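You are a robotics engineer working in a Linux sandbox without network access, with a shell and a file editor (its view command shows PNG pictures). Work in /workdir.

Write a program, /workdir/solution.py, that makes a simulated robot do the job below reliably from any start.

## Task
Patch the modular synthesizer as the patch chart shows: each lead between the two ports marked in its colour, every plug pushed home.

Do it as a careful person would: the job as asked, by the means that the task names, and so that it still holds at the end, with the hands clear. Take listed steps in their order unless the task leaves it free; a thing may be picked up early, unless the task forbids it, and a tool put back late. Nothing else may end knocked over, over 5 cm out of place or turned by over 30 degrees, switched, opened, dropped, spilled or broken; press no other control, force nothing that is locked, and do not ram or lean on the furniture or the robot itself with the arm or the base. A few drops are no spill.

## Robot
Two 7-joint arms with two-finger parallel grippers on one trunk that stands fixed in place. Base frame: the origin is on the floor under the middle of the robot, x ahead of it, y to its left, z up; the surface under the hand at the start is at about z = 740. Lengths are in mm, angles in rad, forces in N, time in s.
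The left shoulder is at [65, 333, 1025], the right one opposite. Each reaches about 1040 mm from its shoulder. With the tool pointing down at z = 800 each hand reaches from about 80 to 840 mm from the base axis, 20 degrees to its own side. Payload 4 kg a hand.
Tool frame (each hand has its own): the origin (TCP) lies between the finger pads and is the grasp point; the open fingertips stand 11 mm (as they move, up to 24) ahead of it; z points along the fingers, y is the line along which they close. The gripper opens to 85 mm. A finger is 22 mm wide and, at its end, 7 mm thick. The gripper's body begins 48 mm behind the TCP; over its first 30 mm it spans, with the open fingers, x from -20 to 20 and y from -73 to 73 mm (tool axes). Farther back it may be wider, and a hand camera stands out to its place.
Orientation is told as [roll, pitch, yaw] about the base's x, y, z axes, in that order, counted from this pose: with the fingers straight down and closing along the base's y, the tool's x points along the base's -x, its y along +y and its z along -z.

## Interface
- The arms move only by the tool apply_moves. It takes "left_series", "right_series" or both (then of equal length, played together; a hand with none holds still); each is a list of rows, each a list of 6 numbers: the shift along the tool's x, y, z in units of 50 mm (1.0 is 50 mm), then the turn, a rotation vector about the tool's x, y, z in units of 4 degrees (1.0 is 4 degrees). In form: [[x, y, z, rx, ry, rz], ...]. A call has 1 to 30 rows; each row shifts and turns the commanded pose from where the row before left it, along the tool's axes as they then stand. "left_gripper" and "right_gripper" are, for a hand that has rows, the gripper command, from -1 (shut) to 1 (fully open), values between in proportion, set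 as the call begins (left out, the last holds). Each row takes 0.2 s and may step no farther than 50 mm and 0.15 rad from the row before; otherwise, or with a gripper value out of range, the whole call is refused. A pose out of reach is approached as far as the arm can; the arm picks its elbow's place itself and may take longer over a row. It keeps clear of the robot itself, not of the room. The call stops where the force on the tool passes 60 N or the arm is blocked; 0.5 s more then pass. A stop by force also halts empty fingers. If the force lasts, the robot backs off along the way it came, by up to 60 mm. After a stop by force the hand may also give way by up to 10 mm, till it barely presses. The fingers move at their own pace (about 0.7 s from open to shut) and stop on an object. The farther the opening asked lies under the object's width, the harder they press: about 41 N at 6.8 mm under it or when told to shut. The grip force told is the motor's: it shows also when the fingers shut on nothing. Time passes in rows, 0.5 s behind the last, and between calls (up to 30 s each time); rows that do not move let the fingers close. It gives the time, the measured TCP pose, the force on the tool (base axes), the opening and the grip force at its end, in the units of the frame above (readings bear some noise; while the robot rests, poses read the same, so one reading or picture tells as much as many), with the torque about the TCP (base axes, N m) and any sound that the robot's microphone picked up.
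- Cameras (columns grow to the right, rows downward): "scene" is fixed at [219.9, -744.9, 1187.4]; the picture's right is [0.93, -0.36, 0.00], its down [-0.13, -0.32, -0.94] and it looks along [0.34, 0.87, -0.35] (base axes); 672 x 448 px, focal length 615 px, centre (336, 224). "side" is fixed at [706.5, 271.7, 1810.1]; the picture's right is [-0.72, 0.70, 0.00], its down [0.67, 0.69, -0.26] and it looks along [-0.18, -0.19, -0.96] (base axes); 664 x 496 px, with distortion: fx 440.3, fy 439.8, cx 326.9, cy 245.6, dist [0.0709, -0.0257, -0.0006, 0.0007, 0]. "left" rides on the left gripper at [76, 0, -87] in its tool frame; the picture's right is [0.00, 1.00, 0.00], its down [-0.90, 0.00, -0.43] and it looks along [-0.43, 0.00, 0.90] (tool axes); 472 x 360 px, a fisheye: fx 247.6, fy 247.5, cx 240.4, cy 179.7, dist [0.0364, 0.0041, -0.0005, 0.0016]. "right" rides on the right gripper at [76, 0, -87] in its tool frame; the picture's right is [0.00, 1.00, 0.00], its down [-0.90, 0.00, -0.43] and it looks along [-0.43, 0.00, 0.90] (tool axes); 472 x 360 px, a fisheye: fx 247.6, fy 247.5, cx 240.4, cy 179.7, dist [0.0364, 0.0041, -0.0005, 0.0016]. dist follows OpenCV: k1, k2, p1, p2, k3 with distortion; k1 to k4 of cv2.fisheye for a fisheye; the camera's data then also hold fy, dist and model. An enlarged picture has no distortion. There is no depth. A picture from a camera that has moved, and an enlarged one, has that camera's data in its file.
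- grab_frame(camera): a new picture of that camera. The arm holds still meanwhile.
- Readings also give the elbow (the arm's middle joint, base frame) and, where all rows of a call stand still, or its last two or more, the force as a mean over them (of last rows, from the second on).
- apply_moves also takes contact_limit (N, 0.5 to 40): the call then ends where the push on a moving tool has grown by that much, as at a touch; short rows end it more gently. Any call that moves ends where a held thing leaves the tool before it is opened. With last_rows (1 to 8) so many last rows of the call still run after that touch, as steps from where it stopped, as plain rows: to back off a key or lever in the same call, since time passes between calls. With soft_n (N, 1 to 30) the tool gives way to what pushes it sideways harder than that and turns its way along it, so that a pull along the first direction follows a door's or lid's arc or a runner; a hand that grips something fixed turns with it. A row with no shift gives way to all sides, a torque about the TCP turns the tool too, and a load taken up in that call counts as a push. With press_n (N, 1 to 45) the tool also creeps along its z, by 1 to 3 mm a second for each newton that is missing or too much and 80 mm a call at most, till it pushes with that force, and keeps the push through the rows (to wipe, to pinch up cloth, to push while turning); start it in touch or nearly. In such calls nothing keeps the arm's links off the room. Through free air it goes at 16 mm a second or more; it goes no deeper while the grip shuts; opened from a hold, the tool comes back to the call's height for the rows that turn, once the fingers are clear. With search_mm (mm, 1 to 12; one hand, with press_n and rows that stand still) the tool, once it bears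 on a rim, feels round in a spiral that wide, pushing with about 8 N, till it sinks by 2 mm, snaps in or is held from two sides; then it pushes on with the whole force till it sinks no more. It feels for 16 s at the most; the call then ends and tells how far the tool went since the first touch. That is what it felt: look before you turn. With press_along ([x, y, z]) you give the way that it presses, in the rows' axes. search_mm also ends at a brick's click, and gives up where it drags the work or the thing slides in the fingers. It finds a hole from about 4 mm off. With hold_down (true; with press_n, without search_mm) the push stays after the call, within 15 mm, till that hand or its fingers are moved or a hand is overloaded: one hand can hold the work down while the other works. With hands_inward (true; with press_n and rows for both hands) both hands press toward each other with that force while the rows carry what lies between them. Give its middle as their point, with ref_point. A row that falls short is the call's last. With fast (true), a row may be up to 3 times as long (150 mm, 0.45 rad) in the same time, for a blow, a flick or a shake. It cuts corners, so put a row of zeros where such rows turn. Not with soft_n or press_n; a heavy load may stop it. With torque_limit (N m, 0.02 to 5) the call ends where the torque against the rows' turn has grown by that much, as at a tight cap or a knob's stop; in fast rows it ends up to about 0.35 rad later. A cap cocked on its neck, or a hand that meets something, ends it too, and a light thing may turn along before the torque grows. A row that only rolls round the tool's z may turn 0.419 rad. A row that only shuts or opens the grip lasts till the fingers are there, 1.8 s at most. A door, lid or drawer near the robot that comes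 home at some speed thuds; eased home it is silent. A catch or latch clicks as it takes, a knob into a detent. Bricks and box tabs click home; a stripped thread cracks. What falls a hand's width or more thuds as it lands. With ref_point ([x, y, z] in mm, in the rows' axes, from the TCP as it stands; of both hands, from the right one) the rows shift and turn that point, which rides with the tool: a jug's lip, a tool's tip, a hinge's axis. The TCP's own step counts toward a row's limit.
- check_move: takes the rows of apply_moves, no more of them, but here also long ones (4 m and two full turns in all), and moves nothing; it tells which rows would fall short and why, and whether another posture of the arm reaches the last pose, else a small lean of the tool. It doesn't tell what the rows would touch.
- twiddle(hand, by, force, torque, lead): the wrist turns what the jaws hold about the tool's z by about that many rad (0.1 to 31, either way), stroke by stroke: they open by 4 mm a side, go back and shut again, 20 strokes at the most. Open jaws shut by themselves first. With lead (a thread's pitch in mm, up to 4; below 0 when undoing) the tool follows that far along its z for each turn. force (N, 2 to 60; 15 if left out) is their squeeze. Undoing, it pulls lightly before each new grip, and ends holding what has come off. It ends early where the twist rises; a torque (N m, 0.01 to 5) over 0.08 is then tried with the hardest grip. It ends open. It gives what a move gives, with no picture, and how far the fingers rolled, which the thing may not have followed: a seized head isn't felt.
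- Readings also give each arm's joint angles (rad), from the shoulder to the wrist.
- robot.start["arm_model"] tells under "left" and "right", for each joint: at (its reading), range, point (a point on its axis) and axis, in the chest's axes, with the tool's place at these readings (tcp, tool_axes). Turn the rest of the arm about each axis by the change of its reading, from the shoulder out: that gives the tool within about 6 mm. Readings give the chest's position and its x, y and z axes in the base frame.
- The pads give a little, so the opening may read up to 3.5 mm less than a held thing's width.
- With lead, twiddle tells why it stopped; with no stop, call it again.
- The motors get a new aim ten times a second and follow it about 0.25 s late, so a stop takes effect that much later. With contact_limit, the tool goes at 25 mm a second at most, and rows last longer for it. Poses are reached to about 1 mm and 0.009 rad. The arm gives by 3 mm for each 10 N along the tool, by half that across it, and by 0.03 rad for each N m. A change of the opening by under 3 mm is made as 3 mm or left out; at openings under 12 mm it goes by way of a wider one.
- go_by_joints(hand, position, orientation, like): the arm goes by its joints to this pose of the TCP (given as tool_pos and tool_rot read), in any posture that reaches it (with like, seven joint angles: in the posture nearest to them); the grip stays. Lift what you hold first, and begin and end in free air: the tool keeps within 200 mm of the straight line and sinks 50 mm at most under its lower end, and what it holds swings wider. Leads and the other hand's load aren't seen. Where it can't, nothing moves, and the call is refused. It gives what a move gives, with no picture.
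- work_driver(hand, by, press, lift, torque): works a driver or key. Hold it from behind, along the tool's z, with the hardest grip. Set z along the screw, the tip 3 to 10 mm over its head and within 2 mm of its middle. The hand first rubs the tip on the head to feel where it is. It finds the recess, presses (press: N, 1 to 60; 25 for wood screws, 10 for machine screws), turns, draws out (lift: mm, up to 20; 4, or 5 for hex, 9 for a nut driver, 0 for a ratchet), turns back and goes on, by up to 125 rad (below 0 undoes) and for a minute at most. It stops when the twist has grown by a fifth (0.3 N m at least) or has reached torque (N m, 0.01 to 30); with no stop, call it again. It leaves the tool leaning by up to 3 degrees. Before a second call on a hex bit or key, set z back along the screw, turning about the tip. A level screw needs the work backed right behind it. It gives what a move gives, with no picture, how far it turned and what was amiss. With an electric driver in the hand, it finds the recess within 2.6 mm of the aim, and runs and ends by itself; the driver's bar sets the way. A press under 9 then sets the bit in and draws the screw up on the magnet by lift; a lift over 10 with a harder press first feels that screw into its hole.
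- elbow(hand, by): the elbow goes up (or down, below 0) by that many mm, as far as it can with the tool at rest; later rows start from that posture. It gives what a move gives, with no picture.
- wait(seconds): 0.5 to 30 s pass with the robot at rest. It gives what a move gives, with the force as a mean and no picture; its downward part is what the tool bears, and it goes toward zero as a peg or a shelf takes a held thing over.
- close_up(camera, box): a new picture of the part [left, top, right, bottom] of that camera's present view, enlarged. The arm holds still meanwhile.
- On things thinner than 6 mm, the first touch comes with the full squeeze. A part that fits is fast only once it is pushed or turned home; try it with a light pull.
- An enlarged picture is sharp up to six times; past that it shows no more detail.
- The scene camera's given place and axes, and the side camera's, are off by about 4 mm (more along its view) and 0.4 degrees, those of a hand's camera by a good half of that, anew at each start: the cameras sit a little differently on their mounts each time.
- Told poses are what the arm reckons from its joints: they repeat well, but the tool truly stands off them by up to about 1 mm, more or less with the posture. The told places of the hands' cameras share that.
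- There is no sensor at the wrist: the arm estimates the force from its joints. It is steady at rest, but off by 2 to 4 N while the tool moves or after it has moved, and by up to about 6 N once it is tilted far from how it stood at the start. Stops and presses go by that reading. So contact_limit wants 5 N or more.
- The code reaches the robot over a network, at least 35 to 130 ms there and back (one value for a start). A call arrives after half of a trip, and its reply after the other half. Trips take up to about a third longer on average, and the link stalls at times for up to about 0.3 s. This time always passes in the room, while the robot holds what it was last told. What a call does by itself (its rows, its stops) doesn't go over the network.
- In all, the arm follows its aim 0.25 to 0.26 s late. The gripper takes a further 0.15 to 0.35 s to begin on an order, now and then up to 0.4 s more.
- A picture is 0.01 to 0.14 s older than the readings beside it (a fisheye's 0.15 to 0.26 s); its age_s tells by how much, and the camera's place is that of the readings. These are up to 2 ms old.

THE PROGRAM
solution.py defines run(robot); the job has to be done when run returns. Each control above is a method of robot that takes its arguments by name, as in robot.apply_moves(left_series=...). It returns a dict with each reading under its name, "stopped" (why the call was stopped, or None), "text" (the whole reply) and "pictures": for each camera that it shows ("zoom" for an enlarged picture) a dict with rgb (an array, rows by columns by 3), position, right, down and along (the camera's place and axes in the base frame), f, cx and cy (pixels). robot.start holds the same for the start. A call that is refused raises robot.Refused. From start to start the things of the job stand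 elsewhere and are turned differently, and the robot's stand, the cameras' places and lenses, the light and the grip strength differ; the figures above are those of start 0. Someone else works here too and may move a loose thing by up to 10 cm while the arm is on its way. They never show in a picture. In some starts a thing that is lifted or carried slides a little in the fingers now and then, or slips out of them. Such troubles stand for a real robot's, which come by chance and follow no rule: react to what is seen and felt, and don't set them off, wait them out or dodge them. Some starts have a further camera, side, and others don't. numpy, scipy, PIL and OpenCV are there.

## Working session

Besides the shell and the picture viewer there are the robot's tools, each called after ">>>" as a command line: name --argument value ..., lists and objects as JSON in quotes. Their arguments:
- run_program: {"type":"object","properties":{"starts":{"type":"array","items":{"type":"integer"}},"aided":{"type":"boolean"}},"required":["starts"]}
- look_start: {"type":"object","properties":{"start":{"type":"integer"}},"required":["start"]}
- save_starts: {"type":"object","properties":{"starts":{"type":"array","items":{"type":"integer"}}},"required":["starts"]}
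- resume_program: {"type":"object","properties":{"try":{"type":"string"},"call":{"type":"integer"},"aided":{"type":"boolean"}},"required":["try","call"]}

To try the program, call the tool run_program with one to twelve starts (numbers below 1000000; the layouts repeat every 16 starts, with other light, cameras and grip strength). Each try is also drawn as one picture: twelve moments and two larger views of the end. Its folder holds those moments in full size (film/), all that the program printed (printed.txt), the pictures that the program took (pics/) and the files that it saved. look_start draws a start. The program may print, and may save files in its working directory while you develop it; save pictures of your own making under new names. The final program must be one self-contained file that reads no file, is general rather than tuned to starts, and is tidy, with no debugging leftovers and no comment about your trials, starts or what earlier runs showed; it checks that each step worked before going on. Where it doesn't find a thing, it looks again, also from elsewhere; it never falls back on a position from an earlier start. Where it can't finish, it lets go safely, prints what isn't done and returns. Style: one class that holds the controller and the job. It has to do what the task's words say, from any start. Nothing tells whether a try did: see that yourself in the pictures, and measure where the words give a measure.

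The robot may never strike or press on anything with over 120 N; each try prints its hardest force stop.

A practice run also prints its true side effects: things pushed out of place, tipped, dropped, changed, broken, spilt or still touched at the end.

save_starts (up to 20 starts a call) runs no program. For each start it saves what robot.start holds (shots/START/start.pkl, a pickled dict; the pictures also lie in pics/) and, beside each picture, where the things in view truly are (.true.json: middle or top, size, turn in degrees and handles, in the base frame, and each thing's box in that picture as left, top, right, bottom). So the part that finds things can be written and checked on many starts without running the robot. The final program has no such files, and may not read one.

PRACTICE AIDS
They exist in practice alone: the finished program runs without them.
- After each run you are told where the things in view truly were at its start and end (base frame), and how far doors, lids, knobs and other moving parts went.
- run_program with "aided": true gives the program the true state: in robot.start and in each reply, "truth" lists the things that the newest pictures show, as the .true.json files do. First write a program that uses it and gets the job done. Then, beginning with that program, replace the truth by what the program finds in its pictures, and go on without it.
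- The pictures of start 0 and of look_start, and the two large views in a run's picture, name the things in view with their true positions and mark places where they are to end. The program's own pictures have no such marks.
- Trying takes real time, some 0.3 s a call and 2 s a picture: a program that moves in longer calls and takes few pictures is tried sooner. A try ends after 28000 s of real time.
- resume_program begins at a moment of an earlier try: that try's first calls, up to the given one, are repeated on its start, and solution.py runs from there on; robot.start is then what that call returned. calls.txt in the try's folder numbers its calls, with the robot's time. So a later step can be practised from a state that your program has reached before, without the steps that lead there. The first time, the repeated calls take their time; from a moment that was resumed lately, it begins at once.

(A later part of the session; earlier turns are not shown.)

>>> run_program --starts '[76,92,78,108]' --aided true

```text
start 76: the program ran to its end; ended at 288 s after 118 calls; force stops 0; side effects: ms red a does not stay where it was left; picture: runs/027_start76/film.png
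truly, at the start (base frame, mm): red lead middle [467.0, 415.0, 742.0]; red plug middle [452.0, 321.0, 744.0], turned 39.0 degrees; red plug middle [492.0, 323.0, 744.0], turned 147.0 degrees; yellow lead middle [527.0, -167.0, 742.0]; yellow plug middle [542.0, -72.0, 744.0], turned 134.0 degrees; yellow plug middle [579.0, -87.0, 744.0], turned 6.0 degrees; blue lead middle [611.0, 434.0, 742.0]; blue plug middle [572.0, 347.0, 744.0], turned 24.0 degrees; blue plug middle [611.0, 339.0, 744.0], turned 132.0 degrees; green lead middle [700.0, -182.0, 742.0]; green plug middle [655.0, -98.0, 744.0], turned 171.0 degrees; green plug middle [693.0, -87.0, 744.0], turned 43.0 degrees; orange lead middle [710.0, 466.0, 743.0]; orange plug middle [681.0, 374.0, 744.0], turned 174.0 degrees; orange plug middle [720.0, 372.0, 744.0], turned 173.0 degrees; purple lead middle [780.0, -167.0, 742.0]
truly, at the end (base frame, mm): red lead middle [535.0, -46.0, 745.0]; red plug middle [559.0, 115.0, 746.0], turned 5.0 degrees; red plug middle [471.0, -195.0, 745.0], turned -18.0 degrees; yellow lead middle [551.0, -185.0, 742.0]; yellow plug middle [597.0, -103.0, 745.0], turned 121.0 degrees; yellow plug middle [615.0, -115.0, 745.0], turned -16.0 degrees; blue lead middle [682.0, 528.0, 742.0]; blue plug middle [518.0, 507.0, 745.0], turned 93.0 degrees; blue plug middle [847.0, 518.0, 745.0], turned 92.0 degrees; green lead middle [700.0, -182.0, 742.0]; green plug middle [655.0, -98.0, 744.0], turned 171.0 degrees; green plug middle [693.0, -87.0, 744.0], turned 43.0 degrees; orange lead middle [680.0, 306.0, 742.0]; orange plug middle [846.0, 297.0, 745.0], turned -105.0 degrees; orange plug middle [514.0, 301.0, 745.0], turned -80.0 degrees; purple lead middle [780.0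, -167.0, 742.0]
survey 56 {'red': [(452, 321), (492, 323)], 'blue': [(572, 347), (611, 339)], 'orange': [(681, 374), (720, 372)]}
idle 80 {'red': [(452, 321), (492, 323)], 'blue': [(572, 347), (611, 339)], 'orange': [(681, 374), (720, 372)]}
idle 101 {'red': [(452, 321), (492, 323)], 'blue': [(572, 347), (611, 339)], 'orange': [(681, 374), (720, 372)]}
hover red 113 {'red': [(452, 321), (492, 323)], 'blue': [(572, 347), (611, 339)], 'orange': [(681, 374), (720, 372)]}
low red 125 {'red': [(452, 321), (492, 323)], 'blue': [(572, 347), (611, 339)], 'orange': [(681, 374), (720, 372)]}
picked red 149 {'red': [(420, 321), (450, 396)], 'blue': [(572, 347), (611, 339)], 'orange': [(681, 374), (720, 372)]}
later 160 {'red': [(420, 321), (429, 406)], 'blue': [(572, 347), (611, 339)], 'orange': [(681, 374), (720, 372)]}
laid 192 {'red': [(390, -141), (410, 147)], 'blue': [(572, 347), (611, 339)], 'orange': [(681, 374), (720, 372)]}
hover black 204 {'red': [(390, -141), (410, 147)], 'blue': [(572, 347), (611, 339)], 'orange': [(681, 374), (720, 372)]}
low black 216 {'red': [(390, -141), (410, 147)], 'blue': [(572, 347), (611, 339)], 'orange': [(681, 374), (720, 372)]}
picked black 245 {'red': [(390, -141), (410, 147)], 'blue': [(485, 544), (812, 514)], 'orange': [(829, 527), (830, 541)]}
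later 256 {'red': [(390, -141), (410, 147)], 'blue': [(504, 510), (835, 531)], 'orange': [(554, 468), (834, 545)]}
laid 288 {'red': [(469, -195), (560, 115)], 'blue': [(518, 507), (847, 518)], 'orange': [(514, 301), (846, 296)]}

start 92: the program crashed; ended at 239 s after 101 calls; force stops 0; side effects: ms black b is still touched; picture: runs/027_start92/film.png
truly, at the start (base frame, mm): red lead middle [467.0, 415.0, 742.0]; red plug middle [452.0, 321.0, 744.0], turned 39.0 degrees; red plug middle [492.0, 323.0, 744.0], turned 147.0 degrees; yellow lead middle [527.0, -167.0, 742.0]; yellow plug middle [542.0, -72.0, 744.0], turned 134.0 degrees; yellow plug middle [579.0, -87.0, 744.0], turned 6.0 degrees; blue lead middle [611.0, 434.0, 742.0]; blue plug middle [572.0, 347.0, 744.0], turned 24.0 degrees; blue plug middle [611.0, 339.0, 744.0], turned 132.0 degrees; green lead middle [700.0, -182.0, 742.0]; green plug middle [655.0, -98.0, 744.0], turned 171.0 degrees; green plug middle [693.0, -87.0, 744.0], turned 43.0 degrees; orange lead middle [710.0, 466.0, 743.0]; orange plug middle [681.0, 374.0, 744.0], turned 174.0 degrees; orange plug middle [720.0, 372.0, 744.0], turned 173.0 degrees; purple lead middle [780.0, -167.0, 742.0]
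truly, at the end (base frame, mm): red lead middle [432.0, -7.0, 743.0]; red plug middle [411.0, 142.0, 745.0], turned 91.0 degrees; red plug middle [361.0, -141.0, 745.0], turned 144.0 degrees; yellow lead middle [527.0, -167.0, 742.0]; yellow plug middle [542.0, -72.0, 744.0], turned 134.0 degrees; yellow plug middle [579.0, -87.0, 744.0], turned 6.0 degrees; blue lead middle [611.0, 434.0, 742.0]; blue plug middle [572.0, 347.0, 744.0], turned 24.0 degrees; blue plug middle [611.0, 339.0, 744.0], turned 132.0 degrees; green lead middle [700.0, -182.0, 742.0]; green plug middle [655.0, -98.0, 744.0], turned 171.0 degrees; green plug middle [693.0, -87.0, 744.0], turned 43.0 degrees; orange lead middle [705.0, 468.0, 744.0]; orange plug middle [646.0, 381.0, 745.0], turned 161.0 degrees; orange plug middle [750.0, 374.0, 746.0], turned -9.0 degrees; purple lead middle [780.0, -167.0, 742.0]
survey 56 {'red': [(452, 321), (492, 323)], 'blue': [(572, 347), (611, 339)], 'orange': [(681, 374), (720, 372)]}
idle 80 {'red': [(452, 321), (492, 323)], 'blue': [(572, 347), (611, 339)], 'orange': [(681, 374), (720, 372)]}
idle 101 {'red': [(452, 321), (492, 323)], 'blue': [(572, 347), (611, 339)], 'orange': [(681, 374), (720, 372)]}
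hover red 113 {'red': [(452, 321), (492, 323)], 'blue': [(572, 347), (611, 339)], 'orange': [(681, 374), (720, 372)]}
low red 125 {'red': [(452, 321), (492, 323)], 'blue': [(572, 347), (611, 339)], 'orange': [(681, 374), (720, 372)]}
picked red 149 {'red': [(420, 322), (450, 396)], 'blue': [(572, 347), (611, 339)], 'orange': [(681, 374), (720, 372)]}
later 160 {'red': [(420, 322), (429, 406)], 'blue': [(572, 347), (611, 339)], 'orange': [(681, 374), (720, 372)]}
laid 192 {'red': [(361, -141), (411, 142)], 'blue': [(572, 347), (611, 339)], 'orange': [(681, 374), (720, 372)]}
hover black 207 {'red': [(361, -141), (411, 142)], 'blue': [(572, 347), (611, 339)], 'orange': [(681, 374), (720, 372)]}
low black 219 {'red': [(361, -141), (411, 142)], 'blue': [(572, 347), (611, 339)], 'orange': [(681, 374), (720, 372)]}
Traceback (most recent call last):
  File "solution.py", line 1380, in run
    P.pick_up('black'); snap('picked black'); P.call('wait', seconds=10); snap('later')
    ~~~~~~~~~^^^^^^^^^
  File "solution.py", line 941, in pick_up
    self.take(hand, "across", f"the {colour} lead on the table", slack)
    ~~~~~~~~~^^^^^^^^^^^^^^^^^^^^^^^^^^^^^^^^^^^^^^^^^^^^^^^^^^^^^^^^^^
  File "solution.py", line 339, in take
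    raise RuntimeError(f"{what} was missed")
RuntimeError: the black lead on the table was missed

start 78: the program ran to its end; ended at 292 s after 117 calls; force stops 0; side effects: none; picture: runs/027_start78/film.png
truly, at the start (base frame, mm): red lead middle [496.0, 397.0, 742.0]; red plug middle [491.0, 301.0, 744.0], turned 45.0 degrees; red plug middle [530.0, 308.0, 744.0], turned 153.0 degrees; yellow lead middle [457.0, -169.0, 742.0]; yellow plug middle [446.0, -74.0, 744.0], turned 150.0 degrees; yellow plug middle [486.0, -78.0, 744.0], turned 21.0 degrees; blue lead middle [450.0, 327.0, 742.0]; blue plug middle [433.0, 232.0, 744.0], turned 38.0 degrees; blue plug middle [473.0, 234.0, 744.0], turned 146.0 degrees; green lead middle [624.0, -216.0, 742.0]; green plug middle [596.0, -125.0, 744.0], turned 132.0 degrees; green plug middle [636.0, -121.0, 744.0], turned 25.0 degrees; orange lead middle [657.0, 408.0, 743.0]; orange plug middle [621.0, 318.0, 744.0], turned 166.0 degrees; orange plug middle [660.0, 314.0, 745.0], turned -173.0 degrees; purple lead middle [675.0, -232.0, 744.0]
truly, at the end (base frame, mm): red lead middle [338.0, -4.0, 743.0]; red plug middle [378.0, -152.0, 745.0], turned 21.0 degrees; red plug middle [379.0, 144.0, 745.0], turned -6.0 degrees; yellow lead middle [457.0, -169.0, 742.0]; yellow plug middle [446.0, -74.0, 744.0], turned 150.0 degrees; yellow plug middle [486.0, -78.0, 744.0], turned 21.0 degrees; blue lead middle [450.0, 327.0, 742.0]; blue plug middle [433.0, 232.0, 744.0], turned 28.0 degrees; blue plug middle [473.0, 234.0, 744.0], turned 156.0 degrees; green lead middle [624.0, -216.0, 742.0]; green plug middle [596.0, -125.0, 744.0], turned 132.0 degrees; green plug middle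 [636.0, -121.0, 744.0], turned 25.0 degrees; orange lead middle [637.0, 477.0, 744.0]; orange plug middle [548.0, 493.0, 746.0], turned 114.0 degrees; orange plug middle [545.0, 480.0, 745.0], turned 59.0 degrees; purple lead middle [675.0, -232.0, 744.0]
survey 59 {'red': [(491, 301), (530, 308)], 'blue': [(433, 232), (473, 234)], 'orange': [(621, 318), (660, 314)]}
idle 83 {'red': [(491, 301), (530, 308)], 'blue': [(433, 232), (473, 234)], 'orange': [(621, 318), (660, 314)]}
idle 104 {'red': [(491, 301), (530, 308)], 'blue': [(433, 232), (473, 234)], 'orange': [(621, 318), (660, 314)]}
hover red 116 {'red': [(491, 301), (530, 308)], 'blue': [(433, 232), (473, 234)], 'orange': [(621, 318), (660, 314)]}
low red 128 {'red': [(491, 301), (530, 308)], 'blue': [(433, 232), (473, 234)], 'orange': [(621, 318), (660, 314)]}
picked red 154 {'red': [(420, 309), (442, 385)], 'blue': [(433, 232), (473, 234)], 'orange': [(621, 318), (660, 314)]}
later 164 {'red': [(402, 391), (420, 309)], 'blue': [(433, 232), (473, 234)], 'orange': [(621, 318), (660, 314)]}
laid 196 {'red': [(378, -152), (379, 144)], 'blue': [(433, 232), (473, 234)], 'orange': [(621, 318), (660, 314)]}
hover black 209 {'red': [(378, -152), (379, 144)], 'blue': [(433, 232), (473, 234)], 'orange': [(621, 318), (660, 314)]}
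low black 221 {'red': [(378, -152), (379, 144)], 'blue': [(433, 232), (473, 234)], 'orange': [(621, 318), (660, 314)]}
picked black 248 {'red': [(378, -152), (379, 144)], 'blue': [(433, 232), (473, 234)], 'orange': [(542, 459), (544, 475)]}
later 259 {'red': [(378, -152), (379, 144)], 'blue': [(433, 232), (473, 234)], 'orange': [(545, 480), (548, 493)]}
laid 292 {'red': [(378, -152), (379, 144)], 'blue': [(433, 232), (473, 234)], 'orange': [(545, 480), (548, 493)]}

start 108: the program ran to its end; ended at 283 s after 116 calls; force stops 0; side effects: none; picture: runs/027_start108/film.png
truly, at the start (base frame, mm): red lead middle [467.0, 415.0, 742.0]; red plug middle [452.0, 321.0, 744.0], turned 39.0 degrees; red plug middle [492.0, 323.0, 744.0], turned 147.0 degrees; yellow lead middle [527.0, -167.0, 742.0]; yellow plug middle [542.0, -73.0, 744.0], turned 134.0 degrees; yellow plug middle [579.0, -87.0, 744.0], turned 6.0 degrees; blue lead middle [611.0, 434.0, 742.0]; blue plug middle [572.0, 347.0, 744.0], turned 24.0 degrees; blue plug middle [611.0, 339.0, 744.0], turned 132.0 degrees; green lead middle [700.0, -183.0, 742.0]; green plug middle [655.0, -98.0, 744.0], turned 171.0 degrees; green plug middle [693.0, -87.0, 744.0], turned 43.0 degrees; orange lead middle [710.0, 466.0, 743.0]; orange plug middle [681.0, 373.0, 744.0], turned 174.0 degrees; orange plug middle [721.0, 372.0, 744.0], turned 173.0 degrees; purple lead middle [780.0, -168.0, 742.0]
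truly, at the end (base frame, mm): red lead middle [378.0, -1.0, 743.0]; red plug middle [440.0, -138.0, 745.0], turned 34.0 degrees; red plug middle [412.0, 146.0, 745.0], turned 10.0 degrees; yellow lead middle [527.0, -167.0, 742.0]; yellow plug middle [542.0, -73.0, 744.0], turned 134.0 degrees; yellow plug middle [579.0, -87.0, 744.0], turned 6.0 degrees; blue lead middle [626.0, 535.0, 742.0]; blue plug middle [459.0, 529.0, 745.0], turned 84.0 degrees; blue plug middle [793.0, 540.0, 745.0], turned 102.0 degrees; green lead middle [700.0, -183.0, 742.0]; green plug middle [655.0, -98.0, 744.0], turned 171.0 degrees; green plug middle [693.0, -87.0, 744.0], turned 43.0 degrees; orange lead middle [808.0, 544.0, 759.0]; orange plug middle [646.0, 533.0, 745.0], turned -88.0 degrees; orange plug middle [970.0, 544.0, 745.0], turned -90.0 degrees; purple lead middle [780.0, -168.0, 742.0]
survey 55 {'red': [(452, 321), (492, 323)], 'blue': [(572, 347), (611, 339)], 'orange': [(681, 373), (721, 372)]}
idle 80 {'red': [(452, 321), (492, 323)], 'blue': [(572, 347), (611, 339)], 'orange': [(681, 373), (721, 372)]}
idle 100 {'red': [(452, 321), (492, 323)], 'blue': [(572, 347), (611, 339)], 'orange': [(681, 373), (721, 372)]}
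hover red 112 {'red': [(452, 321), (492, 323)], 'blue': [(572, 347), (611, 339)], 'orange': [(681, 373), (721, 372)]}
low red 124 {'red': [(452, 321), (492, 323)], 'blue': [(572, 347), (611, 339)], 'orange': [(681, 373), (721, 372)]}
picked red 148 {'red': [(421, 322), (442, 398)], 'blue': [(572, 347), (611, 339)], 'orange': [(681, 373), (721, 372)]}
later 159 {'red': [(412, 406), (421, 322)], 'blue': [(572, 347), (611, 339)], 'orange': [(681, 373), (721, 372)]}
laid 190 {'red': [(412, 146), (439, -139)], 'blue': [(572, 347), (611, 339)], 'orange': [(681, 373), (721, 372)]}
hover black 203 {'red': [(412, 146), (439, -139)], 'blue': [(572, 347), (611, 339)], 'orange': [(681, 373), (721, 372)]}
low black 215 {'red': [(412, 146), (439, -139)], 'blue': [(572, 347), (611, 339)], 'orange': [(681, 373), (721, 372)]}
picked black 241 {'red': [(412, 146), (439, -139)], 'blue': [(442, 529), (719, 421)], 'orange': [(748, 387), (759, 397)]}
later 252 {'red': [(412, 146), (439, -139)], 'blue': [(461, 537), (699, 391)], 'orange': [(644, 407), (886, 354)]}
laid 283 {'red': [(412, 146), (440, -138)], 'blue': [(459, 529), (793, 540)], 'orange': [(646, 533), (970, 544)]}
```

```bash
cd /workdir && wc -l main.py dev.py && sed -n 1,420p main.py
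```

```text
 1280 main.py
   80 dev.py
 1360 total
"""Patch a modular synthesizer as its chart shows.

A plug that lies on the table can only be taken from above, across its barrel, and cannot be pushed
home in that grip. So one hand lifts a lead by one plug, the other hand takes the plug that dangles,
tip down, and the first hand lets go and takes its own plug anew in the same way. Then each hand
finds its jack with its own camera and presses its plug home. Lengths are in mm, angles in degrees.
"""
import functools
import itertools
import math

import cv2
import numpy as np
from scipy.ndimage import map_coordinates
from scipy.optimize import least_squares
from scipy.spatial.transform import Rotation

UP = np.array([0.0, 0.0, 1.0])
SIDE = {"left": 1, "right": -1}
OTHER = {"left": "right", "right": "left"}
TOOL_AT_ZERO = np.diag([-1.0, 1.0, -1.0])

# Hue and its tolerance for each colour of lead; black is told by its darkness.
HUES = {"red": (-2, 12), "orange": (22, 11), "yellow": (47, 13), "green": (133, 35),
        "blue": (224, 22), "purple": (276, 26)}

# The panel, in its own axes: to the right, away from the robot, up. A jack is (column, row from the far side).
JACKS = {(c, r): np.array([(c - 2.5) * 48, (1 - r) * 33, 0.0]) for c in range(6) for r in range(3)}
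KNOBS = np.array([[(c - 2.5) * 48, 73.0, 18.0] for c in range(6)])
FIELD = (-144.0, 144.0, -53.5, 87.5)
CASE = (-161.0, 161.0, -59.5, 93.5)
CARD = (-170.0, 170.0, -135.0, 135.0)
TABLE_GUESS, PANEL_HEIGHT = 740.0, 49.3
MAP_SCALE = 0.6

# A plug's place is the middle of its barrel, its axis points to the tip.
BARREL_RADIUS, CABLE_RADIUS, PIN, SEATED = 4.5, 1.8, 14.0, 12.8
SLOPE = 36.0
PLUG_IN_TOOL = np.array([-6.2, 0.0, 20.4])
PIN_IN_TOOL = PLUG_IN_TOOL + 20 * np.array([-math.cos(math.radians(SLOPE)), 0.0, math.sin(math.radians(SLOPE))])

# The gripper as boxes in the tool frame (low corner, high corner), and the arm's reach to its wrist.
GRIPPER = np.array([[[-11, -22, -14], [11, 22, 24]], [[-20, -42, -48], [20, 42, -14]],
                    [[-22, -66, -80], [22, 66, -48]], [[-54, -50, -170], [98, 50, -80]]], float)
GRIPPER_CORNERS = np.array([corner for box in GRIPPER for corner in itertools.product(*box.T)])
WRIST_BACK, WRIST_NEAR, WRIST_FAR = 310.0, 262.0, 712.0

# A wall stands on the left: how near to the panel's middle till it is measured, and the wrist's room from it.
WALL_GUESS, WRIST_ROOM = 385.0, 95.0

# Where a plug dangles while it changes hands: over the free table before the synthesizer.
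HANDOVER = np.array([400.0, 0.0, 865.0])


def unit(v):
    v = np.asarray(v, float)
    return v / np.linalg.norm(v, axis=-1, keepdims=True)


def heading(azimuth):
    return np.array([math.cos(math.radians(azimuth)), math.sin(math.radians(azimuth)), 0.0])


def turn(axis, angle):
    return Rotation.from_rotvec(unit(axis) * math.radians(angle)).as_matrix()


def pointing(azimuth, slope):
    """Tool axes for fingers that point this way and this far below level, with the camera on top."""
    s, c = math.sin(math.radians(slope)), math.cos(math.radians(slope))
    z, x = c * heading(azimuth) - s * UP, s * heading(azimuth) + c * UP
    return np.column_stack([x, np.cross(z, x), z])


def from_above(axis):
    """Tool axes to take a lying plug across its barrel, with the camera over the cable."""
    return pointing(math.degrees(math.atan2(-axis[1], -axis[0])), 90)


def between(start, end, fraction):
    """The pose (place, axes) at this fraction of the straight way from one pose to another."""
    rotation = Rotation.from_matrix(start[1].T @ end[1]).as_rotvec()
    return start[0] + fraction * np.subtract(end[0], start[0]), start[1] @ cv2.Rodrigues(rotation * fraction)[0]


def apart(one, other):
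    """The distance and the angle between two poses."""
    return np.linalg.norm(np.subtract(one[0], other[0])), math.degrees(Rotation.from_matrix(one[1].T @ other[1]).magnitude())


def around(place, reach):
    """The corners of a box that reaches this far to either side of a place."""
    return place + np.array(list(itertools.product((-1, 1), repeat=3))) * reach


def gripper_gap(points):
    """How far points of the tool frame lie outside the gripper; below 0 they are inside it."""
    beyond = np.maximum(GRIPPER[:, 0] - points[..., None, :], points[..., None, :] - GRIPPER[:, 1])
    return (np.linalg.norm(np.maximum(beyond, 0), axis=-1) + np.minimum(beyond.max(-1), 0)).min(-1)


def project(picture, points):
    """The pixels (column, row) at which a picture shows points of the base frame."""
    d = np.asarray(points, float) - picture["position"]
    x, y, z = d @ picture["right"], d @ picture["down"], d @ picture["along"]
    if picture.get("model") == "fisheye":
        r = np.hypot(x, y) + 1e-9
        t = np.arctan2(r, z)
        gain = t * np.polyval([*picture["dist"][::-1], 1.0], t * t) / r
    else:
        gain = 1.0 / np.maximum(z, 1.0)
    return np.stack([picture["f"] * x * gain + picture["cx"],
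                     picture.get("fy", picture["f"]) * y * gain + picture["cy"]], -1)


def sample(image, pixels):
    return map_coordinates(image, [pixels[..., 1], pixels[..., 0]], order=1, cval=0.0)


def plane_grid(origin, axes, extent, scale):
    """Points of a plane, laid out as a picture of it from above."""
    u, v = np.meshgrid(np.arange(extent[0], extent[1] + 1e-6, scale), np.arange(extent[3], extent[2] - 1e-6, -scale))
    return origin + u[..., None] * axes[:, 0] + v[..., None] * axes[:, 1]


def rectify(picture, grid):
    pixels = project(picture, grid).astype(np.float32)
    return cv2.remap(picture["rgb"], pixels[..., 0], pixels[..., 1], cv2.INTER_LINEAR).astype(np.float32)


def balanced_hsv(rgb):
    """Hue, saturation and value, with the picture's colour cast taken out."""
    rgb = cv2.GaussianBlur(rgb.astype(np.float32), (0, 0), 0.7) + 1
    grey = rgb.mean(2, keepdims=True)
    cast = np.median((rgb / grey)[grey[..., 0] >= np.percentile(grey, 40)], axis=0)
    return cv2.split(cv2.cvtColor((rgb / cast).astype(np.float32), cv2.COLOR_RGB2HSV))


def surround(image, size):
    """The brightness that would be there without the dark marks narrower than size pixels."""
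    return cv2.morphologyEx(image, cv2.MORPH_CLOSE, np.ones((int(size) | 1,) * 2, np.uint8)) + 1


def peak(scores):
    """The highest score and its place (column, row), to a fraction of a pixel."""
    _, best, _, (x, y) = cv2.minMaxLoc(scores)
    place = np.array([x, y], float)
    for k, (line, i) in enumerate(((scores[y], x), (scores[:, x], y))):
        if 0 < i < len(line) - 1:
            place[k] += 0.5 * (line[i + 1] - line[i - 1]) / (2 * line[i] - line[i - 1] - line[i + 1] + 1e-12)
    return best, place


class Patcher:
    """The robot's controller and the job. A step that goes wrong raises RuntimeError and is tried anew."""

    def __init__(self, robot):
        self.robot = robot
        self.state = robot.start
        self.arms = robot.start["arm_model"]
        self.chest = np.array(robot.start["chest position"], float)
        self.lens = {hand: (robot.start["pictures"][hand], self.pose(hand)) for hand in SIDE}
        self.camera_shift = {hand: np.zeros(3) for hand in SIDE}
        self.hold = {hand: None for hand in SIDE}
        self.slack = {hand: 0.0 for hand in SIDE}
        self.way_out = {hand: [] for hand in SIDE}
        self.panel = self.panel_map = self.table = self.wall = self.card = self.chart = None
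        self.sighted = {}
        self.missed = []
        self.laid_down = 0
        self.seated = {}
        self.proud = {}
        self.failures = 0
        self.random = np.random.default_rng(0)

    # ------------------------------------------------------------------ arms

    def pose(self, hand):
        axes = Rotation.from_euler("xyz", self.state[hand + "_tool_rot"]).as_matrix() @ TOOL_AT_ZERO
        return np.array(self.state[hand + "_tool_pos"], float), axes

    def call(self, control, **arguments):
        """Use a control, keep its readings, and notice a plug that has left the fingers."""
        try:
            self.state = reply = getattr(self.robot, control)(**arguments)
        except self.robot.Refused as refusal:
            raise RuntimeError(f"{control} was refused: {refusal}") from None
        if reply["stopped"] and any(self.hold.values()):
            self.state = self.robot.wait(seconds=0.8)
        for hand in SIDE:
            if self.hold[hand] and self.state[hand + "_width"] < 1.0:
                self.hold[hand] = None
                raise RuntimeError(f"the lead slipped out of the {hand} hand")
            if self.hold[hand] == "upright" and not self.on_barrel(hand):
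                self.hold[hand] = "askew"
                raise RuntimeError(f"the plug slid in the {hand} hand")
        return reply

    def on_barrel(self, hand):
        return 7.5 < self.state[hand + "_width"] < 10.5

    def shoulder(self, hand):
        return self.chest + self.arms[hand]["point"][1]

    def wrist_offset(self, hand, place, axes):
        return place - WRIST_BACK * axes[:, 2] - self.shoulder(hand)

    def clear_of_shoulder(self, hand, place, axes):
        """The place, raised if the arm cannot fold far enough for it."""
        offset = self.wrist_offset(hand, place, axes)
        if np.linalg.norm(offset) >= WRIST_NEAR:
            return place
        return place + UP * (math.sqrt(WRIST_NEAR ** 2 - offset[:2] @ offset[:2]) - offset[2])

    def within_reach(self, hand, place, axes):
        """The tool axes, leant toward the shoulder as far as needed to reach the place."""
        hinge = np.cross(place - self.shoulder(hand), UP)
        for lean in range(0, 46, 2):
            leant = turn(hinge, lean) @ axes
            if np.linalg.norm(self.wrist_offset(hand, place, leant)) <= WRIST_FAR:
                break
        return leant

    def forward(self, hand, angles):
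        """The tool's place and axes and each joint's point and axis at these joint angles."""
        arm = self.arms[hand]
        axes, shift, points, directions = np.eye(3), self.chest, [], []
        for point, axis, change in zip(np.array(arm["point"]), unit(arm["axis"]), angles - np.array(arm["at"])):
            points.append(axes @ point + shift)
            directions.append(axes @ axis)
            axes = axes @ cv2.Rodrigues(axis * change)[0]
            shift = points[-1] - axes @ point
        return axes @ arm["tcp"] + shift, axes @ np.array(arm["tool_axes"]).T, np.array(points), np.array(directions)

    def posture(self, hand, place, axes, same_wrist):
        """Joint angles for a pose, with the elbow up and a little inward, and the wrist bent upward or as it is now."""
        swivel = np.interp(-axes[2, 2], [0.7, 0.95], [10, 25])
        angles = np.array([0.3, 0.6, 0.3, 1.8, 1.5, -0.8, 0.0])
        for _ in range(100):
            tool, tool_axes, points, directions = self.forward(hand, angles)
            line = unit(points[5] - points[1]) * SIDE[hand]
            up, elbow = unit(UP - line * line[2]), points[3] - points[1]
            error = np.r_[(place - tool) / 300, Rotation.from_matrix(axes @ tool_axes.T).as_rotvec(),
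                          math.radians(swivel) - math.atan2(elbow @ np.cross(line, up), elbow @ up)]
            if abs(error).max() < 1e-3:
                break
            jacobian = np.vstack([np.cross(directions, tool - points).T / 300, directions.T,
                                  np.r_[directions[:3] @ line, np.zeros(4)]])
            step = jacobian.T @ np.linalg.solve(jacobian @ jacobian.T + 1e-3 * np.eye(7), error)
            angles += step * min(1.0, 0.4 / abs(step).max())
        wrist = np.sign(self.state[hand + "_joint angles"][5]) if same_wrist else -1
        for middle, sign in ((1, 1), (3, 1), (5, wrist)):
            if angles[middle] * sign < 0:
                angles[middle - 1:middle + 2] += math.pi, -2 * angles[middle], math.pi
        return (angles + math.pi) % (2 * math.pi) - math.pi

    def swing(self, hand, place, axes, same_wrist=False):
        """Go to a pose by the joints, which also sets the arm's posture."""
        place = self.clear_of_shoulder(hand, np.asarray(place, float), axes)
        reply = self.call("go_by_joints", hand=hand, position=place.tolist(),
                          orientation=Rotation.from_matrix(axes @ TOOL_AT_ZERO).as_euler("xyz").tolist(),
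                          like=self.posture(hand, place, axes, same_wrist).tolist())
        if reply["stopped"]:
            raise RuntimeError(f"the {hand} arm was stopped: {reply['stopped']}")

    def glide(self, targets):
        """Take one hand, or both by turns, along a straight way in short swings, so that no elbow strays."""
        starts = {hand: self.pose(hand) for hand in targets}
        distance, angle = np.max([apart(starts[hand], targets[hand]) for hand in targets], axis=0)
        count = math.ceil(max(distance / (75 if len(targets) == 2 else 200), angle / 45))
        leeway = np.clip(0.1 * distance + 0.4 * angle, 6, 30)
        done = 0.0
        while max(distance, angle) > 2 and done < 0.999:
            for shorter in (1, 0.7, 0.5, 0.35, 0.25):
                fraction = min(1.0, done + shorter / count)
                poses = {hand: between(starts[hand], targets[hand], fraction) for hand in targets}
                if all(self.straying(hand, *pose) < leeway for hand, pose in poses.items()):
                    break
            for hand in sorted(poses, key=lambda each: -apart(poses[each], self.pose(OTHER[each]))[0]):
                self.swing(hand, *poses[hand], same_wrist=True)
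            done = fraction

    def straying(self, hand, place, axes):
        """How far the tool would leave the straight line half way through a swing to this pose."""
        place = self.clear_of_shoulder(hand, place, axes)
        halfway = (self.posture(hand, place, axes, True) + self.state[hand + "_joint angles"]) / 2
        return np.linalg.norm(self.forward(hand, halfway)[0] - (place + self.pose(hand)[0]) / 2)

    def rows(self, targets, step):
        """Rows that ease each hand along a straight way to its target, round the shoulder if need be."""
        def steps(hand, fractions):
            way = [between(self.pose(hand), targets[hand], fraction) for fraction in fractions]
            way[1:] = [(self.clear_of_shoulder(hand, place, axes), axes) for place, axes in way[1:]]
            return np.array([np.r_[a.T @ (q - p), np.degrees(Rotation.from_matrix(a.T @ b).as_rotvec())]
                             for (p, a), (q, b) in zip(way, way[1:])])

        count = 1
        while True:
            even = np.linspace(0, 1, count + 1)
            series = {hand: steps(hand, 0.5 * even + 0.25 * (1 - np.cos(math.pi * even))) for hand in targets}
            longest = max(max(np.linalg.norm(s[:, :3], axis=1).max() / step, np.linalg.norm(s[:, 3:], axis=1).max() / 8)
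                          for s in series.values())
            if longest <= 1 or count > 80:
                return {hand: (s / [50, 50, 50, 4, 4, 4]).tolist() for hand, s in series.items()}
            count = max(count + 1, int(count * min(longest, 3)))

    def move_together(self, targets, step=45.0, opening=None):
        """Move one or both hands by rows; where an arm falls short, it goes the rest of the way by its joints."""
        targets = {hand: (np.asarray(place, float), axes) for hand, (place, axes) in targets.items()}
        series = self.rows(targets, step)
        for first in range(0, len(next(iter(series.values()))), 29):
            arguments = {hand + "_series": rows[first:first + 29] + [[0.0] * 6] for hand, rows in series.items()}
            if opening is not None:
                arguments.update({hand + "_gripper": opening / 42.5 - 1 for hand in targets})
            stopped = self.call("apply_moves", **arguments)["stopped"]
            if stopped:
                raise RuntimeError(f"a move was stopped: {stopped}")
        for hand, (place, axes) in targets.items():
            distance, angle = apart(self.pose(hand), (self.clear_of_shoulder(hand, place, axes), axes))
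            if distance > 12 or angle > 6:
                self.swing(hand, place, axes, same_wrist=True)

    def move(self, hand, place, axes=None, step=45.0, opening=None):
        self.move_together({hand: (place, self.pose(hand)[1] if axes is None else axes)}, step, opening)

    def grip(self, hand, opening):
        """Open or shut the fingers, and wait till they are there or press on something."""
        self.hold[hand] = None
        self.call("apply_moves", **{hand + "_series": [[0.0] * 6], hand + "_gripper": opening / 42.5 - 1})
        if abs(self.state[hand + "_width"] - opening) > 3 and self.state[hand + "_grasp_force"] < 10:
            self.call("wait", seconds=0.8)

    def take(self, hand, hold, what, slack=0.0):
        """Shut the fingers on a plug's barrel, or on the cable this far behind it, or else open them again."""
        opening = self.state[hand + "_width"]
        self.grip(hand, 0)
        if not (1.0 < self.state[hand + "_width"] < 5.0 if slack else self.on_barrel(hand)):
            self.grip(hand, max(opening, 16))
            raise RuntimeError(f"{what} was missed")
        self.hold[hand], self.slack[hand] = hold, slack

    def feel(self, hand, direction, distance, step=1.5):
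        """Move a hand this way in short steps till it touches; tells whether it did."""
        start, axes = self.pose(hand)
        for _ in range(8):
            before = (self.pose(hand)[0] - start) @ direction
            count = min(30, round((distance - before) / step))
            if count < 1:
                return False
            self.call("apply_moves", **{hand + "_series": [[*(axes.T @ direction * step / 50), 0, 0, 0]] * count},
                      contact_limit=6)
            if (self.pose(hand)[0] - start) @ direction < before + 0.7 * step:
                return True
        return True

    def touch_down(self, hand, ease):
        """Lower a hand till it touches, and ease it off again; gives the fingertips' height over the table."""
        axes = self.pose(hand)[1]
        lowest = self.table + abs(axes[2]) @ [11, self.state[hand + "_width"] / 2 + 7, 24]
        if not self.feel(hand, -UP, self.pose(hand)[0][2] - lowest - 10, step=4):
            self.feel(hand, -UP, 25)
        height = self.pose(hand)[0][2] - lowest
        self.move(hand, self.pose(hand)[0] + ease * UP, axes)
        return height

    def back_out(self, hand):
        """Leave the synthesizer or the table by the way that the hand came."""
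        while self.way_out[hand]:
            self.move(hand, *self.way_out[hand].pop(), step=25)

    def points_down(self, hand):
        return self.pose(hand)[1][2, 2] < -0.85

    def parked(self, hand):
        """The pose of a hand that is out of the way: up and to its own side."""
        y = self.wall - WRIST_ROOM - 85 if hand == "left" else -265.0
        return np.array([450.0, y, 1070.0]), pointing(-80 * SIDE[hand], 80)

    def wayside(self, hand, place):
        """A pose between a place and the parked one, so that the hand turns and tilts one after the other."""
        middle = (place + self.parked(hand)[0]) / 2
        room = (self.wall - WRIST_ROOM - 25 - middle[1]) / 250 if hand == "left" else 1.0
        return middle, pointing(-SIDE[hand] * math.degrees(math.asin(np.clip(room, 0, 0.85))), SLOPE)

    def park(self, hand):
        self.back_out(hand)
        if self.pose(hand)[0][2] < 1015 and not self.points_down(hand):
            self.glide({hand: self.wayside(hand, self.pose(hand)[0])})
        if max(apart(self.pose(hand), self.parked(hand))) > 10:
            self.swing(hand, *self.parked(hand))

    # --------------------------------------------------------------- cameras

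    def look(self, hand, pixels=None, margin=10):
        """A picture from a hand's camera, enlarged on these pixels of its view if any are given."""
        if pixels is None:
            picture = self.robot.grab_frame(camera=hand)["pictures"][hand]
        else:
            size = np.array(self.lens[hand][0]["rgb"].shape[1::-1])
            low = np.clip(pixels.min(0) - margin, size * [0.1, 0.0], size * 0.9 - 70)
            high = np.clip(pixels.max(0) + margin, low + 70, size * 0.9)
            picture = self.robot.close_up(camera=hand, box=[int(v) for v in (*low, *high)])["pictures"]["zoom"]
        return {**picture, "position": picture["position"] + self.pose(hand)[1] @ self.camera_shift[hand]}

    def zoom(self, hand, points, margin=6):
        """A picture from a hand's camera, enlarged on these points."""
        (place, axes), (lens, (lens_place, lens_axes)) = self.pose(hand), self.lens[hand]
        return self.look(hand, project(lens, lens_place + (points - place) @ axes @ lens_axes.T), margin)

    def calibrate(self, hand):
        """Find how the camera sits on its mount, from the outline of the open fingertips."""
        place, axes = self.pose(hand)
        half = self.state[hand + "_width"] / 2
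        outline, outward = [], []
        for s in (-1, 1):
            for a, b, normal in (([8.1, s * (half + 1.5), 11.6], [8.1, s * (half + 5.5), 11.6], UP),
                                 ([6.1, s * half, 11.6], [-9.3, s * half, 11.6], [0, -s, 0]),
                                 ([-11.3, s * half, 8.6], [-11.3, s * half, -12], [0, -s, 0])):
                outline.append(place + np.linspace(a, b, 8) @ axes.T)
                outward.append(axes @ normal)
```

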